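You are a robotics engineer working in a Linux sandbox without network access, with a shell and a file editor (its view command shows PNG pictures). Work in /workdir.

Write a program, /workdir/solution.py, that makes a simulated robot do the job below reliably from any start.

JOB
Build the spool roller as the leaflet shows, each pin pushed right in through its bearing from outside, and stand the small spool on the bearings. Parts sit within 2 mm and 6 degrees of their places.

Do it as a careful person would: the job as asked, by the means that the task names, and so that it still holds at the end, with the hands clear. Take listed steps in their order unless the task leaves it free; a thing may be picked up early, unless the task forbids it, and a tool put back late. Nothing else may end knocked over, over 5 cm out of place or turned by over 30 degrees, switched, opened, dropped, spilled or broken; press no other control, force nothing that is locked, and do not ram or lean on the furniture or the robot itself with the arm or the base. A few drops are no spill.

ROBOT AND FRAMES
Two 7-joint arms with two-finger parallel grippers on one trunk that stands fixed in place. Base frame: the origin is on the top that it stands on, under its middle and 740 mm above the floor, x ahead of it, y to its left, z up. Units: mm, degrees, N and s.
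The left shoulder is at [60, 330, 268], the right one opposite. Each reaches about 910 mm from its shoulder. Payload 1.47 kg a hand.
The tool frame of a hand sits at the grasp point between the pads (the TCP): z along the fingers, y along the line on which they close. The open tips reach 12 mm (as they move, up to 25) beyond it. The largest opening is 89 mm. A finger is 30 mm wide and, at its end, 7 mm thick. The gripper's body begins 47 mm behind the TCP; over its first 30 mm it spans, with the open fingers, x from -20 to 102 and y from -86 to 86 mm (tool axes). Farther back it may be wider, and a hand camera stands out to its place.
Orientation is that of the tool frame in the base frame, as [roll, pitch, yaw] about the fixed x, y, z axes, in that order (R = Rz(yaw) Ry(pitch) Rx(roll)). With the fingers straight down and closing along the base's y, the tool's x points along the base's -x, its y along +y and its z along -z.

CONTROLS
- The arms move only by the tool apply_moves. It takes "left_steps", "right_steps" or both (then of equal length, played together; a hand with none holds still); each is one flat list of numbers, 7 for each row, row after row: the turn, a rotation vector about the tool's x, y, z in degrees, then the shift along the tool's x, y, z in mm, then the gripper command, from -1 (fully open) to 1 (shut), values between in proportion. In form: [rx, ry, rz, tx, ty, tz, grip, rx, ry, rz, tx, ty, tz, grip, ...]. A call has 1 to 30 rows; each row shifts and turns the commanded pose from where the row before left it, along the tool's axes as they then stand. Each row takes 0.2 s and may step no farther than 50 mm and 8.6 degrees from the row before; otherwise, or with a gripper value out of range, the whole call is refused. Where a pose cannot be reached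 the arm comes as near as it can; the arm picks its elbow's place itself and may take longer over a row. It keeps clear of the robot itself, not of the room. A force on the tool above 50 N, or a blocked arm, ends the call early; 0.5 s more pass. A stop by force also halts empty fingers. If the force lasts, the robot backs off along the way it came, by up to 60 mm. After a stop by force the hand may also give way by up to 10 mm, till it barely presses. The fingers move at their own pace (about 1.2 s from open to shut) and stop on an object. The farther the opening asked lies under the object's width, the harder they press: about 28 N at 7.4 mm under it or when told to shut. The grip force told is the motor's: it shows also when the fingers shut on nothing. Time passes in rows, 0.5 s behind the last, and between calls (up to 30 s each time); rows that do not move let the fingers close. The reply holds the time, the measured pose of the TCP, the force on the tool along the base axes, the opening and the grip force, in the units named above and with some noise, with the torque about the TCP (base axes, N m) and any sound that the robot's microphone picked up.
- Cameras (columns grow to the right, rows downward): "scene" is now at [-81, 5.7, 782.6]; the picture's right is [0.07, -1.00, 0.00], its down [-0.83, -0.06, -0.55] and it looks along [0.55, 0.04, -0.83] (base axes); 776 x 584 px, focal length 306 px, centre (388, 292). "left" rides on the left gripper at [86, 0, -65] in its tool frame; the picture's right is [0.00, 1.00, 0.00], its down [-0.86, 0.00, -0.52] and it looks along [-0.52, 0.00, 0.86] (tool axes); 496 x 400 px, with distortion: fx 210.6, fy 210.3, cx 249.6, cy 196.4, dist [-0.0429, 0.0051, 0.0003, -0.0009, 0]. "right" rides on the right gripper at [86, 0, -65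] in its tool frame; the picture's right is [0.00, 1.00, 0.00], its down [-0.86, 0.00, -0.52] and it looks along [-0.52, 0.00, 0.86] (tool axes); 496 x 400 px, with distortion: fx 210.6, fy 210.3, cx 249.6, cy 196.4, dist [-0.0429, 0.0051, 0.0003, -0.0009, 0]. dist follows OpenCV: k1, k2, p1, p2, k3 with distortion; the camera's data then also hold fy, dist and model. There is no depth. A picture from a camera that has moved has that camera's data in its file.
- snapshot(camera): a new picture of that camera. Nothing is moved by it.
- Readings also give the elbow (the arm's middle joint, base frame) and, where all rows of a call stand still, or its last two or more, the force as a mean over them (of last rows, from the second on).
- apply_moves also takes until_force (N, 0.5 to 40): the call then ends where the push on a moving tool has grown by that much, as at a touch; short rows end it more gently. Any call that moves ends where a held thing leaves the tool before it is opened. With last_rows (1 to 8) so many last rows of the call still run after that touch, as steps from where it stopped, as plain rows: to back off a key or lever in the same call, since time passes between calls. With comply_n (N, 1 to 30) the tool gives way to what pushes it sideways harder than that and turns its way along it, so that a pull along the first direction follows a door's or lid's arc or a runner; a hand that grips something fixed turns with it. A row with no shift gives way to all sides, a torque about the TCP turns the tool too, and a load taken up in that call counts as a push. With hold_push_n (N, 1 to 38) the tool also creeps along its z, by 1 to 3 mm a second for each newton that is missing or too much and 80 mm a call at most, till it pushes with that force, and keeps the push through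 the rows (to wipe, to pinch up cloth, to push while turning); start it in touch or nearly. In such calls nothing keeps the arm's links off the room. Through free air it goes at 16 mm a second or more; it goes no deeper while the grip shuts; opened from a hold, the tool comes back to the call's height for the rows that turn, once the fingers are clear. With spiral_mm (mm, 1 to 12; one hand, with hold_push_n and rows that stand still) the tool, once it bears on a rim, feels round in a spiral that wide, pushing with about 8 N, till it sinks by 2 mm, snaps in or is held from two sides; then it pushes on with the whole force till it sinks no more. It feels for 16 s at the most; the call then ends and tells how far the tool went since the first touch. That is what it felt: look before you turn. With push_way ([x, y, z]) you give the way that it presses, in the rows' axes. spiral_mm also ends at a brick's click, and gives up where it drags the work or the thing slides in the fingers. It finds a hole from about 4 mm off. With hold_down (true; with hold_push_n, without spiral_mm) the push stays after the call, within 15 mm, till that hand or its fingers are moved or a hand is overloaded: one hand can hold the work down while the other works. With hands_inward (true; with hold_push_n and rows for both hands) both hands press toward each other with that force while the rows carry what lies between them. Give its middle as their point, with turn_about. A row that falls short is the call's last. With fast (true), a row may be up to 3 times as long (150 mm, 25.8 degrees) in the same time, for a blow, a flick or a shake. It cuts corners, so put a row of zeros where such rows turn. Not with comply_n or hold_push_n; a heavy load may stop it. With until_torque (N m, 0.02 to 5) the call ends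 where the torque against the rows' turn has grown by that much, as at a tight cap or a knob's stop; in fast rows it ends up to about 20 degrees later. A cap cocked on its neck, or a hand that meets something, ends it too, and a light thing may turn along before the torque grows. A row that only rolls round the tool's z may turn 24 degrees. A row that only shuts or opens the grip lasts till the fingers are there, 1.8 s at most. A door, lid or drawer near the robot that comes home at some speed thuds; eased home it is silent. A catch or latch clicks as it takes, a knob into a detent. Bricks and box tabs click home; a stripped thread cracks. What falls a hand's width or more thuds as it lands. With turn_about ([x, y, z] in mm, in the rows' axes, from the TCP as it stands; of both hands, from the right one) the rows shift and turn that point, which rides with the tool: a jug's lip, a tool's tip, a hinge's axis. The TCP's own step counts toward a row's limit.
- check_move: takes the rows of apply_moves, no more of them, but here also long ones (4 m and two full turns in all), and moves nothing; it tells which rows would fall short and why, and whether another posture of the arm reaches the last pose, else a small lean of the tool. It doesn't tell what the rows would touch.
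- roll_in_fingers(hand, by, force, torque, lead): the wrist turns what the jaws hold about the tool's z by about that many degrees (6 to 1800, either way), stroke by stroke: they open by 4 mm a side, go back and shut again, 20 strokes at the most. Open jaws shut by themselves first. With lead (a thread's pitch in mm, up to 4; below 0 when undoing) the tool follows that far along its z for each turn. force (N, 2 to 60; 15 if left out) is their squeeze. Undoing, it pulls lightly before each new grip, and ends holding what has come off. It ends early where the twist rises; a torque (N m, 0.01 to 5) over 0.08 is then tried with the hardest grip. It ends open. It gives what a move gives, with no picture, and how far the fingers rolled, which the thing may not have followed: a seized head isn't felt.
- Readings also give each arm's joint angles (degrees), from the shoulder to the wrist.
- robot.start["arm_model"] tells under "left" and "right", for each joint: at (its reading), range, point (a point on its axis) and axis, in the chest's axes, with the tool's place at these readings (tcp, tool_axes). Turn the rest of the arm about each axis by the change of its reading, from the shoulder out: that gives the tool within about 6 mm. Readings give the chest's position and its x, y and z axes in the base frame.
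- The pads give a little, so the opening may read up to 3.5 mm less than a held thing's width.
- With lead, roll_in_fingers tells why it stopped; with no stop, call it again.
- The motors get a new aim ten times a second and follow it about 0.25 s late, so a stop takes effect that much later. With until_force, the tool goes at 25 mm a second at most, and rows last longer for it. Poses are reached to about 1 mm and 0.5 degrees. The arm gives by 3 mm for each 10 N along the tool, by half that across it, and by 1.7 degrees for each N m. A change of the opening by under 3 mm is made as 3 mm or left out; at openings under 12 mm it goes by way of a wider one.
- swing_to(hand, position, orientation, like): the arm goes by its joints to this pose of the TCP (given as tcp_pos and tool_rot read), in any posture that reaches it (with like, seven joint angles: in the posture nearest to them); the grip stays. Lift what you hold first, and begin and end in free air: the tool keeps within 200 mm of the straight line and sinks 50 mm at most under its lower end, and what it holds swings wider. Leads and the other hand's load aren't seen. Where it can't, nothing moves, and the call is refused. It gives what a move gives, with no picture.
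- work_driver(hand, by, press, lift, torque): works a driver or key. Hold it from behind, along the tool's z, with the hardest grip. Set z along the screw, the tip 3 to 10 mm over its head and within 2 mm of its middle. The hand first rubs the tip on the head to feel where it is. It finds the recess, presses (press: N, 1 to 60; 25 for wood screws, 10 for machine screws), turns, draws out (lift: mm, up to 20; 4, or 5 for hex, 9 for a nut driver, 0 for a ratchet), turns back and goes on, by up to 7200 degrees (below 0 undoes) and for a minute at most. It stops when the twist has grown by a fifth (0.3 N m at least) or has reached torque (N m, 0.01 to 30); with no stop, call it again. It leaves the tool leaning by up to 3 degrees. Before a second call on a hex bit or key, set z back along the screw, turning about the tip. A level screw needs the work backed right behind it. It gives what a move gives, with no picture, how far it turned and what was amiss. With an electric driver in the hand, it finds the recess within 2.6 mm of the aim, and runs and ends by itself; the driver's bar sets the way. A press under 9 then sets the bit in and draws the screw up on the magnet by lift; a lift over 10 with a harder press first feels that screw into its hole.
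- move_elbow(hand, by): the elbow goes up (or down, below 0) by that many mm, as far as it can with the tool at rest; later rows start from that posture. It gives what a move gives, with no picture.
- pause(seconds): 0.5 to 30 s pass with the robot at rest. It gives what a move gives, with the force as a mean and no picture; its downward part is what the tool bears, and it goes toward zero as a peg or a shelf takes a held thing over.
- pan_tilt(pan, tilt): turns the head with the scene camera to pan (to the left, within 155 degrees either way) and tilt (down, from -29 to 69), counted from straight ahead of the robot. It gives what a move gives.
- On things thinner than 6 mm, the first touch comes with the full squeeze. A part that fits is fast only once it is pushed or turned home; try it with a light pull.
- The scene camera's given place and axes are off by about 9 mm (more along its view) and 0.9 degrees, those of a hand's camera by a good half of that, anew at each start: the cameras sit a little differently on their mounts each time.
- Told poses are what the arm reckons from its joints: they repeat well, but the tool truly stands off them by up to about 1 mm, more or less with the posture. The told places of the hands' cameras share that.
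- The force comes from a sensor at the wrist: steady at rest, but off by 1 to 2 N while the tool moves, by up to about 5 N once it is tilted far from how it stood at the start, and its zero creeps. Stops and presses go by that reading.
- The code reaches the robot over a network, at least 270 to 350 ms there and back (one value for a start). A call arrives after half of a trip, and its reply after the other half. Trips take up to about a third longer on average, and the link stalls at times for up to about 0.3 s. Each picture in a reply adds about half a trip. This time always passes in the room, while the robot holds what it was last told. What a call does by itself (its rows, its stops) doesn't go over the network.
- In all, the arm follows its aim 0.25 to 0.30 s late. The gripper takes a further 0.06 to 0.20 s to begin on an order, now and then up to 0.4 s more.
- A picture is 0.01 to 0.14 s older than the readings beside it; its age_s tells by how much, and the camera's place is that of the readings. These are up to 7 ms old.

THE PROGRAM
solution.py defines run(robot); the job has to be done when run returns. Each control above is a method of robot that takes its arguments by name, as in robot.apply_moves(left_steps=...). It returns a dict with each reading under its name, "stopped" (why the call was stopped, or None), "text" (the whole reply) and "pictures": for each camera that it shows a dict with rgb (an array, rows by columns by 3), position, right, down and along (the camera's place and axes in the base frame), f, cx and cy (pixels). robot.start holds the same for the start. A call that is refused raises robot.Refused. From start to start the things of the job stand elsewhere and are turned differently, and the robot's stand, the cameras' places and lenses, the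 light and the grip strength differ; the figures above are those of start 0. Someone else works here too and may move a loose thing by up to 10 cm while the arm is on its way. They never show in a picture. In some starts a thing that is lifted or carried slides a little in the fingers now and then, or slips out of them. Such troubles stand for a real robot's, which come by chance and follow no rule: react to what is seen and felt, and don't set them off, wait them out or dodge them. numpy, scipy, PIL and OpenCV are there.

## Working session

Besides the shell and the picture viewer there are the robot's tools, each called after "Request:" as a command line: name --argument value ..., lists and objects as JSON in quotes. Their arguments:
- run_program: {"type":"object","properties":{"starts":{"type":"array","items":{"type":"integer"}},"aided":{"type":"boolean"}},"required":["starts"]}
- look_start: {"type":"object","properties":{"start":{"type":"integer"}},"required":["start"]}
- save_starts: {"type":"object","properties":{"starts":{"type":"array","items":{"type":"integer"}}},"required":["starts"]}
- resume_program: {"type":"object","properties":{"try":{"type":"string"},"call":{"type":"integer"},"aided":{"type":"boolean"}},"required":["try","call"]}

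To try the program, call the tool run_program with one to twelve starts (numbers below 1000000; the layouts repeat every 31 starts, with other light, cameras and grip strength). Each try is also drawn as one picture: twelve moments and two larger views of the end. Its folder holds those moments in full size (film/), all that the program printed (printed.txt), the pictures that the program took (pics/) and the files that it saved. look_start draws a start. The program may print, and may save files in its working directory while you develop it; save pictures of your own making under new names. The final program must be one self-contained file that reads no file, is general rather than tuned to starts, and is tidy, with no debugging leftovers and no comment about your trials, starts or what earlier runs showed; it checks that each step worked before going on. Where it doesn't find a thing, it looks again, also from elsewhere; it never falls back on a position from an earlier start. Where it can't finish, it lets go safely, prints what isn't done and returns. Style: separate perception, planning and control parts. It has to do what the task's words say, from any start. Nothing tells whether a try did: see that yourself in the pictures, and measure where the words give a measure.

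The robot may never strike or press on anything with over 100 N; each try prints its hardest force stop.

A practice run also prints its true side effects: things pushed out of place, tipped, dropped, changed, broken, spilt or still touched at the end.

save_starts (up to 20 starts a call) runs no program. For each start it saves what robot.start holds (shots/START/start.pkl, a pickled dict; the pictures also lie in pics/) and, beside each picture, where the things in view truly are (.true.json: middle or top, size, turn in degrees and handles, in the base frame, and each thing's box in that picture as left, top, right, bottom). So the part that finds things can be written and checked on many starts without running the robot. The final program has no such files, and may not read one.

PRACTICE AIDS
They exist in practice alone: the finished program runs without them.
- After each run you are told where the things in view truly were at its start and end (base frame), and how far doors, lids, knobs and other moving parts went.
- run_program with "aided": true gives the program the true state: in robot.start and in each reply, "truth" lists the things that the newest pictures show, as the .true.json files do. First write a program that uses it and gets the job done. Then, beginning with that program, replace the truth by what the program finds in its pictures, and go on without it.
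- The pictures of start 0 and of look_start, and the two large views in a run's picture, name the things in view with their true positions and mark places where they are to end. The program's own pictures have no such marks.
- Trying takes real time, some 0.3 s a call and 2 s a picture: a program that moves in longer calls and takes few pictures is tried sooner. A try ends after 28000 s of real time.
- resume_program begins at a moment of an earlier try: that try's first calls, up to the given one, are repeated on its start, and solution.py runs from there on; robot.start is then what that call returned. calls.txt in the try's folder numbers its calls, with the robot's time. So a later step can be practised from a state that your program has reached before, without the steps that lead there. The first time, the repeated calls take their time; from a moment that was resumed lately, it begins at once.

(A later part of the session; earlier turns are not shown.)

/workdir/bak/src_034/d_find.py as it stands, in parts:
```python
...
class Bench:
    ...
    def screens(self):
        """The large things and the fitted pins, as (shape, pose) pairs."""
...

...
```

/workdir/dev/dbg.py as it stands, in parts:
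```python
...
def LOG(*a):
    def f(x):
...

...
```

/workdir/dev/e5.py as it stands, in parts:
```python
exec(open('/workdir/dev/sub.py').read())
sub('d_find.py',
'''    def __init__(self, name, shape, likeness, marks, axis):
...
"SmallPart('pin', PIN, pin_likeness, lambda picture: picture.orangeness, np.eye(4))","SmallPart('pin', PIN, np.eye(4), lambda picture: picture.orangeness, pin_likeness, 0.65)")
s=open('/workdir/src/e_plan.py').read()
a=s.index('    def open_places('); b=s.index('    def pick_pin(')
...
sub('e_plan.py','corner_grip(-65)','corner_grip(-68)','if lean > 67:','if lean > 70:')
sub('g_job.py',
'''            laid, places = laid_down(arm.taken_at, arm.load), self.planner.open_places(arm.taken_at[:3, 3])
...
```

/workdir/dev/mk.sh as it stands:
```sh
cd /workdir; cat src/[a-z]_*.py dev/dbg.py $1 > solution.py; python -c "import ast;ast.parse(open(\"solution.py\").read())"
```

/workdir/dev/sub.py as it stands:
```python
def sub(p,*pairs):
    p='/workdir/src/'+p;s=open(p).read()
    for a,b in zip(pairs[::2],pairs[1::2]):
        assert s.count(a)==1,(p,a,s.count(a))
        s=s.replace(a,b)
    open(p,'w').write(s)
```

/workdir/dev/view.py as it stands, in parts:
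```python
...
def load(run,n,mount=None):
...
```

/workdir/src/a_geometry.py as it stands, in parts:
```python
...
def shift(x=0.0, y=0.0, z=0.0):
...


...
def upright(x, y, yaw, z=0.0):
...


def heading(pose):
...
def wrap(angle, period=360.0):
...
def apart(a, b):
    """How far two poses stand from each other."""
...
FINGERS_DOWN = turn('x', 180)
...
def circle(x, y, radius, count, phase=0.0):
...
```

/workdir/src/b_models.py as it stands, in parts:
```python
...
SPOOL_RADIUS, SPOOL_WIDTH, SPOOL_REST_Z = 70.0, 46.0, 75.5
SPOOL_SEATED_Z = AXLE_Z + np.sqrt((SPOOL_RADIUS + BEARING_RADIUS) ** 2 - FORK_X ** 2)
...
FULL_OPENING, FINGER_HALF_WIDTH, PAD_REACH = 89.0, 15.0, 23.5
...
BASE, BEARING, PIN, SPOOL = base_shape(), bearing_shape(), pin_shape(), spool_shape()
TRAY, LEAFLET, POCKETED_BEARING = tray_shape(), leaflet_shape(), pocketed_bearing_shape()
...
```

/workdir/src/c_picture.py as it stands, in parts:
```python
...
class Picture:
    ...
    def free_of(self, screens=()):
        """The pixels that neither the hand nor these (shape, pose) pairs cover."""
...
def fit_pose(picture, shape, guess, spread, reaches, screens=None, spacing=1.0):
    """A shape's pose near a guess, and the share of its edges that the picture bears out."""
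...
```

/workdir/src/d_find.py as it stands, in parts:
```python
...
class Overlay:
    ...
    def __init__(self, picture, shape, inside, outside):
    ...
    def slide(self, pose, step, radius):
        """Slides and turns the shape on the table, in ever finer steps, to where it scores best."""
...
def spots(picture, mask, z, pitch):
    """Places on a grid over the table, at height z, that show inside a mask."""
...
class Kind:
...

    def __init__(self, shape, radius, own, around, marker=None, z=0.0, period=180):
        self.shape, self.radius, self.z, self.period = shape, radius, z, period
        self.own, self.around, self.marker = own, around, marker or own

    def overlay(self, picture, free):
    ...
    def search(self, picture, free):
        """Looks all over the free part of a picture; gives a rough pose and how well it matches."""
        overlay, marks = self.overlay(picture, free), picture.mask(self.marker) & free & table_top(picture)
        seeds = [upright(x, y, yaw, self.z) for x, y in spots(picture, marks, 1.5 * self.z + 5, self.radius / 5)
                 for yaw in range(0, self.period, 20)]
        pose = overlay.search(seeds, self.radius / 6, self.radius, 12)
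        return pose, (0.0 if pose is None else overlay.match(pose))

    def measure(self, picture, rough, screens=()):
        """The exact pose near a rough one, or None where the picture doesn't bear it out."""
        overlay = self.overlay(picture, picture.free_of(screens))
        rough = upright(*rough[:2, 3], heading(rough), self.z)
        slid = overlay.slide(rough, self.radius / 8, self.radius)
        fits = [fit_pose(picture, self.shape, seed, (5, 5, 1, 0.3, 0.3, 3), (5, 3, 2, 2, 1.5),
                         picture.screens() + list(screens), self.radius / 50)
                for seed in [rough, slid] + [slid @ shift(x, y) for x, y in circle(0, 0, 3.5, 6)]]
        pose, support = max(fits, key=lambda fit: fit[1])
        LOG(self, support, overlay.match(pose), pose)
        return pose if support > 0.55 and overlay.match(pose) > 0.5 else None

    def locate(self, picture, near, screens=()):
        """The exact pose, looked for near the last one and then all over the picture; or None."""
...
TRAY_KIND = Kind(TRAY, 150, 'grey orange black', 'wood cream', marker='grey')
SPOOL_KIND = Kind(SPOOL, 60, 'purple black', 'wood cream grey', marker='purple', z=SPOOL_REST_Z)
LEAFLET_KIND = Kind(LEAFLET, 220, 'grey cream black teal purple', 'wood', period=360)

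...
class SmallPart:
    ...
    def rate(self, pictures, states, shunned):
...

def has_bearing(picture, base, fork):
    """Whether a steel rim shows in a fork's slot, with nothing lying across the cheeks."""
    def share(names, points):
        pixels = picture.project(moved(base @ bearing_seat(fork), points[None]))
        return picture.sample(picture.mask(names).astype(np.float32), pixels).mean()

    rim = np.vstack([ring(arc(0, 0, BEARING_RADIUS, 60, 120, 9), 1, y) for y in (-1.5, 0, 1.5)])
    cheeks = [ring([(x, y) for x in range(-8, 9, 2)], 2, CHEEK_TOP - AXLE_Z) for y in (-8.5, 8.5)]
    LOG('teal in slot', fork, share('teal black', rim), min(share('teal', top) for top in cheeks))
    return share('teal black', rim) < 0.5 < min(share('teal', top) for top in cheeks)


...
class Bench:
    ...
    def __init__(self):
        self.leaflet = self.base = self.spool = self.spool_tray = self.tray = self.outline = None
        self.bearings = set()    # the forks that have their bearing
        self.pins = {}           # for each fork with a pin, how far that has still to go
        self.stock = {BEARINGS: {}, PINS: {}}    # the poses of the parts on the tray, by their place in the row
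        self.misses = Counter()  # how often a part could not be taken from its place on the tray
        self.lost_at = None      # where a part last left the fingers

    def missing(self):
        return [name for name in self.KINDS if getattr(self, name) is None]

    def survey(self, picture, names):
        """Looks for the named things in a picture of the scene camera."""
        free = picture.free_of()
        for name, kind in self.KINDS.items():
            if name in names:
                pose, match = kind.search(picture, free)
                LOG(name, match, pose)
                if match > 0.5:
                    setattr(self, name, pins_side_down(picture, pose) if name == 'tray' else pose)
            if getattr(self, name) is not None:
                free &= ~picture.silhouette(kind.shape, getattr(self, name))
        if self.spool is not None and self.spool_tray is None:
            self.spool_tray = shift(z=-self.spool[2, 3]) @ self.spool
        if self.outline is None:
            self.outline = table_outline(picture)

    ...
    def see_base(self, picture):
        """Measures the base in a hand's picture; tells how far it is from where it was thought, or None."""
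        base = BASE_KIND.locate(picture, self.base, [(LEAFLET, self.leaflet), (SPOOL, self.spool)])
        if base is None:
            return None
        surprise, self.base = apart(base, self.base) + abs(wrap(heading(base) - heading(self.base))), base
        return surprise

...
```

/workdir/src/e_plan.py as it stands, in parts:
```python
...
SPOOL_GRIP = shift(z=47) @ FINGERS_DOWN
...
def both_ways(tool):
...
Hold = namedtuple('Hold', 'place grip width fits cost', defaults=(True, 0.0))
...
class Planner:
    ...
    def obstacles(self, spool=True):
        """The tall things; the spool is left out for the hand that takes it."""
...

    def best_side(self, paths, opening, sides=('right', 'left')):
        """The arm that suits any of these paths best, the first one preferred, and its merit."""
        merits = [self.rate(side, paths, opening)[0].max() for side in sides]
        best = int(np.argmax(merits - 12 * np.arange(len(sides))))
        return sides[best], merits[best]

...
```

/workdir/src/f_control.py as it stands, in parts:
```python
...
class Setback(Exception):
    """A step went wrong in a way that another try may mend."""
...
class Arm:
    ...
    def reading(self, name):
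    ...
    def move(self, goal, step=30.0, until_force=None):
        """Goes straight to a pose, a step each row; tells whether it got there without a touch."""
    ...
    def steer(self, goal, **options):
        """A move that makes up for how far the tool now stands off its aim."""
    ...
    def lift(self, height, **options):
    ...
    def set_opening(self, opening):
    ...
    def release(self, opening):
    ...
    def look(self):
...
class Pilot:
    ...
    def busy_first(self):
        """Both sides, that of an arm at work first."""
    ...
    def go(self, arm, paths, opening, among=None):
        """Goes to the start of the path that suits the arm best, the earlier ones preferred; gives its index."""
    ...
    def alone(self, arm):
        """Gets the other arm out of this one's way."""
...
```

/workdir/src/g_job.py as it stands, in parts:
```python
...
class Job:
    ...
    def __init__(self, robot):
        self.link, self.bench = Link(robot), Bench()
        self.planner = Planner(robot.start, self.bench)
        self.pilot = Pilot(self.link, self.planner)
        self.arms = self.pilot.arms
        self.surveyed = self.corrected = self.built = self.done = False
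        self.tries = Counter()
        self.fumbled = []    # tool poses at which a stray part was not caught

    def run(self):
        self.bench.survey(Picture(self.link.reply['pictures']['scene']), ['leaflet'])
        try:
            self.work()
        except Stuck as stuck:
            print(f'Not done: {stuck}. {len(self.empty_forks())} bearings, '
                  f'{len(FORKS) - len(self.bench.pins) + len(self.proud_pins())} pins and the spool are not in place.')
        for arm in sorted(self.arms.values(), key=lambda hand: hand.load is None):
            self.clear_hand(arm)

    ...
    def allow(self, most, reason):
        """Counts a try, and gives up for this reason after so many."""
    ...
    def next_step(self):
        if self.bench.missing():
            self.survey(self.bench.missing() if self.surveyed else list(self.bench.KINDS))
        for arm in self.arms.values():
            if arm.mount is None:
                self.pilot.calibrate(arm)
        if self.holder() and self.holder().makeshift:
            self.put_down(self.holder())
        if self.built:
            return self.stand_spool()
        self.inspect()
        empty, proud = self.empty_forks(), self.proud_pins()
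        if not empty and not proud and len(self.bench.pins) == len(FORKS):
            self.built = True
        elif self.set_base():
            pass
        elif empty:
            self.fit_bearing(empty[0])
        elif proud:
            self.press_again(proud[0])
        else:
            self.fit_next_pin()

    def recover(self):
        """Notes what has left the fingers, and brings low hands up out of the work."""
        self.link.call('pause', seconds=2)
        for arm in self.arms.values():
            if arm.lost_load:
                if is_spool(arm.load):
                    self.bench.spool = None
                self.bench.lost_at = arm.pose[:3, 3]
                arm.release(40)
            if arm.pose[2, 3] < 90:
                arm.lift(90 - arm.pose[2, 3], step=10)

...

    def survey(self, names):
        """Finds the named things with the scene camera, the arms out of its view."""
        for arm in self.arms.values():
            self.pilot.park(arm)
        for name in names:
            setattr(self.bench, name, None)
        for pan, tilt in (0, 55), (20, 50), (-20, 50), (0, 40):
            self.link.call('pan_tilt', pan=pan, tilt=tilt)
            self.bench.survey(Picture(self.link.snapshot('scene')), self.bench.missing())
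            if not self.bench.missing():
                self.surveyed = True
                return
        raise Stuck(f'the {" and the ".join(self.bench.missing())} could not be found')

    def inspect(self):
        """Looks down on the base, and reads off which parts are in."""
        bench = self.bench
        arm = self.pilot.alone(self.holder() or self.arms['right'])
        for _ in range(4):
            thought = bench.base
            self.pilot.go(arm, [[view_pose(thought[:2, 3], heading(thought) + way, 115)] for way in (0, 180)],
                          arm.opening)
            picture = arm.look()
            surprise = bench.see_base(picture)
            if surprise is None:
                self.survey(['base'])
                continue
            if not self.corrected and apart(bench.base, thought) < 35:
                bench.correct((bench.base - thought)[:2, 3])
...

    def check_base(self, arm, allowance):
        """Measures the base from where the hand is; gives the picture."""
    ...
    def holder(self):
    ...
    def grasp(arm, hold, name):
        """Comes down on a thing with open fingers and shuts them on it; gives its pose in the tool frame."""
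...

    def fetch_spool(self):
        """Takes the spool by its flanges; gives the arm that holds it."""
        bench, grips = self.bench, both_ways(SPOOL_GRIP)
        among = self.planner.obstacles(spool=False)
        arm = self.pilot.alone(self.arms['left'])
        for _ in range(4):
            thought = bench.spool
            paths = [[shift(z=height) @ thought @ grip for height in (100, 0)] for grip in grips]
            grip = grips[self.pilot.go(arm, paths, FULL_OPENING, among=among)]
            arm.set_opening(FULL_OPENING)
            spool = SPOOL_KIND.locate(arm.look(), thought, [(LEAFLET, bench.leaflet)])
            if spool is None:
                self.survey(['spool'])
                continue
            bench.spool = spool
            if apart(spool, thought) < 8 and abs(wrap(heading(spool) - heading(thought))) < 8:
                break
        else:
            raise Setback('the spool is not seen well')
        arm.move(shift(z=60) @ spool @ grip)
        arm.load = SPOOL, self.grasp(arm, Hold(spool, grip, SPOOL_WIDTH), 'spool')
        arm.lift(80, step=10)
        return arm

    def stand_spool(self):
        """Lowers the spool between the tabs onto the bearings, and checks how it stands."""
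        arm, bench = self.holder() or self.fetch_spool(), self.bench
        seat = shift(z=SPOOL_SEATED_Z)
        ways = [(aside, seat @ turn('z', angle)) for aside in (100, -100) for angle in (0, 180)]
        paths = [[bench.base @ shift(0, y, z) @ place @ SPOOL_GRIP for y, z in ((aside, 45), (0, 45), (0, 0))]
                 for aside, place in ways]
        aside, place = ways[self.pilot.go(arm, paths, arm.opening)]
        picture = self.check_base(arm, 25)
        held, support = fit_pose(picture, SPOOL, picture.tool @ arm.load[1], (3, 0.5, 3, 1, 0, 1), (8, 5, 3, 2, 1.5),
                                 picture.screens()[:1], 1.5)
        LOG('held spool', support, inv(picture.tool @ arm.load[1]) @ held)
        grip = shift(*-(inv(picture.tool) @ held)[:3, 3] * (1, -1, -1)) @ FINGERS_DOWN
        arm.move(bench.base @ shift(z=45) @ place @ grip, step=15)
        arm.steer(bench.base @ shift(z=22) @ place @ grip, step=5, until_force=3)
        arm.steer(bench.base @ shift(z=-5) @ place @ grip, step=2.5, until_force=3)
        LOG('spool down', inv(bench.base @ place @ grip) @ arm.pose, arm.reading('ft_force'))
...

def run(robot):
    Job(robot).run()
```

```bash
cd /workdir && cat > /tmp/e2.py <<'E'
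exec(open('/workdir/dev/sub.py').read())
sub('d_find.py',
'''    def __init__(self, shape, radius, own, around, marker=None, z=0.0, period=180):
        self.shape, self.radius, self.z, self.period = shape, radius, z, period
''','''    def __init__(self, shape, radius, own, around, marker=None, levels=(0.0,), period=180):
        self.shape, self.radius, self.levels, self.period = shape, radius, levels, period
''',
'''        seeds = [upright(x, y, yaw, self.z) for x, y in spots(picture, marks, 1.5 * self.z + 5, self.radius / 5)
                 for yaw in range(0, self.period, 20)]
''','''        z = self.levels[0]
        seeds = [upright(x, y, yaw, z) for x, y in spots(picture, marks, 1.5 * z + 5, self.radius / 5)
                 for yaw in range(0, self.period, 20)]
''',
'''        overlay = self.overlay(picture, picture.free_of(screens))
        rough = upright(*rough[:2, 3], heading(rough), self.z)
        slid = overlay.slide(rough, self.radius / 8, self.radius)
        fits = [fit_pose(picture, self.shape, seed, (5, 5, 1, 0.3, 0.3, 3), (5, 3, 2, 2, 1.5),
                         picture.screens() + list(screens), self.radius / 50)
                for seed in [rough, slid] + [slid @ shift(x, y) for x, y in circle(0, 0, 3.5, 6)]]
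''','''        overlay, seeds = self.overlay(picture, picture.free_of(screens)), []
        for z in self.levels:
            level = upright(*rough[:2, 3], heading(rough), z)
            slid = overlay.slide(level, self.radius / 8, self.radius)
            seeds += [level, slid] + [slid @ shift(x, y) for x, y in circle(0, 0, 3.5, 6)]
        fits = [fit_pose(picture, self.shape, seed, (5, 5, 1, 0.3, 0.3, 3), (5, 3, 2, 2, 1.5),
                         picture.screens() + list(screens), self.radius / 50) for seed in seeds]
''',
'''marker='purple', z=SPOOL_REST_Z)''','''marker='purple',
                  levels=(SPOOL_REST_Z, SPOOL_RADIUS, SPOOL_SEATED_Z))''',
'''        self.bearings = set()    # the forks''','''        self.unsure = set(self.KINDS)    # the things that have to be looked for
        self.bearings = set()    # the forks''',
'''        return [name for name in self.KINDS if getattr(self, name) is None]
''','''        return [name for name in self.KINDS if name in self.unsure]
''',
'''if name == 'tray' else pose)
            if getattr(self, name) is not None:
''','''if name == 'tray' else pose)
                    self.unsure.discard(name)
            if name not in self.unsure:
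''',
'''        if base is None:
            return None
        surprise,''','''        if base is None:
            self.unsure.add('base')
            return None
        surprise,''',
'''def has_bearing(''','''def measure_spool(picture, guess, held):
    """The pose of the spool near a guess, in the fingers or free of them; or None."""
    spread = (3, 0.5, 3, 1, 0, 1) if held else (3, 3, 3, 3, 0, 3)
    pose, support = fit_pose(picture, SPOOL, guess, spread, (8, 5, 3, 2, 1.5), picture.screens()[:1], 1.5)
    LOG('spool fit', held, support, inv(guess) @ pose)
    return pose if support > 0.55 else None


def has_bearing(''')
sub('e_plan.py',
'''sides=('right', 'left')):''','''sides=('right', 'left'), among=None):''',
'''self.rate(side, paths, opening)[0].max() for''','''self.rate(side, paths, opening, among=among)[0].max() for''')
s=open('/workdir/src/g_job.py').read()
a=s.index('    def fetch_spool(self):'); b=s.index('\n\ndef run(robot)')
s=s[:a]+'''    def fetch_spool(self):
        """Takes the spool by its flanges; gives the arm that holds it."""
        bench, grips, among = self.bench, both_ways(SPOOL_GRIP), self.planner.obstacles(spool=False)
        for _ in range(4):
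            thought = bench.spool
            paths = [[shift(z=height) @ thought @ grip for height in (100, 0)] for grip in grips]
            side, _ = self.planner.best_side(paths, FULL_OPENING, self.pilot.busy_first(), among)
            arm = self.pilot.alone(self.arms[side])
            grip = grips[self.pilot.go(arm, paths, FULL_OPENING, among)]
            arm.set_opening(FULL_OPENING)
            spool = SPOOL_KIND.locate(arm.look(), thought, [(LEAFLET, bench.leaflet)])
            if spool is None:
                self.survey(['spool'])
                continue
            bench.spool = spool
            if apart(spool, thought) < 8 and abs(wrap(heading(spool) - heading(thought))) < 8:
                break
        else:
            raise Setback('the spool is not seen well')
        if not arm.move(shift(z=60) @ spool @ grip, until_force=5):
            raise Setback('the fingers met something above the spool')
        arm.load = SPOOL, self.grasp(arm, Hold(spool, grip, SPOOL_WIDTH), 'spool')
        arm.lift(max(SPOOL_SEATED_Z + 45 - spool[2, 3], 30), step=10)
        return arm

    def stand_spool(self):
        """Lowers the spool between the tabs onto the bearings, and checks how it stands."""
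        self.allow(6, 'the spool does not come to stand on the bearings')
        arm, bench = self.holder() or self.fetch_spool(), self.bench
        ways = [(aside, upright(0, 0, angle, SPOOL_SEATED_Z)) for aside in (100, -100) for angle in (0, 180)]
        paths = [[bench.base @ shift(0, y, z) @ seat @ SPOOL_GRIP for y, z in ((aside, 45), (0, 45), (0, 0))]
                 for aside, seat in ways]
        aside, seat = ways[self.pilot.go(self.pilot.alone(arm), paths, arm.opening)]
        picture = self.check_base(arm, 25)
        held = measure_spool(picture, picture.tool @ arm.load[1], held=True)
        if held is not None:
            arm.load = SPOOL, inv(picture.tool) @ held
        seated = bench.base @ seat @ FINGERS_DOWN @ shift(*-arm.load[1][:3, 3])
        if not (arm.move(shift(z=45) @ seated, step=15, until_force=5)
                and arm.steer(shift(z=22) @ seated, step=5, until_force=3)):
            raise Setback('the spool met something above the roller')
        arm.steer(shift(z=-5) @ seated, step=2.5, until_force=3)
        LOG('spool down', inv(seated) @ arm.pose, arm.reading('ft_force'))
        if apart(arm.pose, seated) > 4:
            arm.lift(45, step=10)
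            raise Setback('the spool does not come down onto the bearings')
        arm.release(70)
        bench.spool = bench.base @ seat
        arm.lift(80, step=15)
        arm.move(shift(*0.7 * aside * bench.base[:3, 1]) @ arm.aim)
        self.check_spool(arm.look(), seat)

    def check_spool(self, picture, seat):
        bench = self.bench
        spool = measure_spool(picture, bench.spool, held=False)
        if spool is None:
            bench.unsure.add('spool')
            raise Setback('the spool is not where it was stood')
        bench.spool = spool
        bench.see_base(picture)
        off = inv(bench.base @ seat) @ spool
        LOG('spool', off)
        if norm(off[:3, 3]) > 2.5 or off[1, 1] < np.cos(np.radians(4)):
            raise Setback('the spool does not sit right')
        self.done = True
'''+s[b:]
open('/workdir/src/g_job.py','w').write(s)
sub('g_job.py',
'self.surveyed = self.corrected','self.corrected',
'''['scene']), ['leaflet'])
''','''['scene']), ['leaflet'])
        self.bench.unsure.add('leaflet')
''',
'''        if self.bench.missing():
            self.survey(self.bench.missing() if self.surveyed else list(self.bench.KINDS))
''','''        if self.bench.unsure:
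            self.survey()
''',
'''                    self.bench.spool = None
''','''                    self.bench.unsure.add('spool')
''',
'''    def survey(self, names):
        """Finds the named things with the scene camera, the arms out of its view."""
''','''    def survey(self, names=()):
        """Finds the named things and all missing ones with the scene camera, the arms out of its view."""
''',
'''        for name in names:
            setattr(self.bench, name, None)
''','''        self.bench.unsure.update(names)
''',
'''            if not self.bench.missing():
                self.surveyed = True
''','''            if not self.bench.unsure:
''',
'''                self.survey(['base'])
''','''                self.survey()
''')
E
python /tmp/e2.py && sh dev/mk.sh && grep -n "unsure\|missing" src/g_job.py
```

```text
25:        self.bench.unsure.add('leaflet')
61:        if self.bench.unsure:
89:                    self.bench.unsure.add('spool')
109:        """Finds the named things and all missing ones with the scene camera, the arms out of its view."""
112:        self.bench.unsure.update(names)
115:            self.bench.survey(Picture(self.link.snapshot('scene')), self.bench.missing())
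116:            if not self.bench.unsure:
118:        raise Stuck(f'the {" and the ".join(self.bench.missing())} could not be found')
550:            bench.unsure.add('spool')
```

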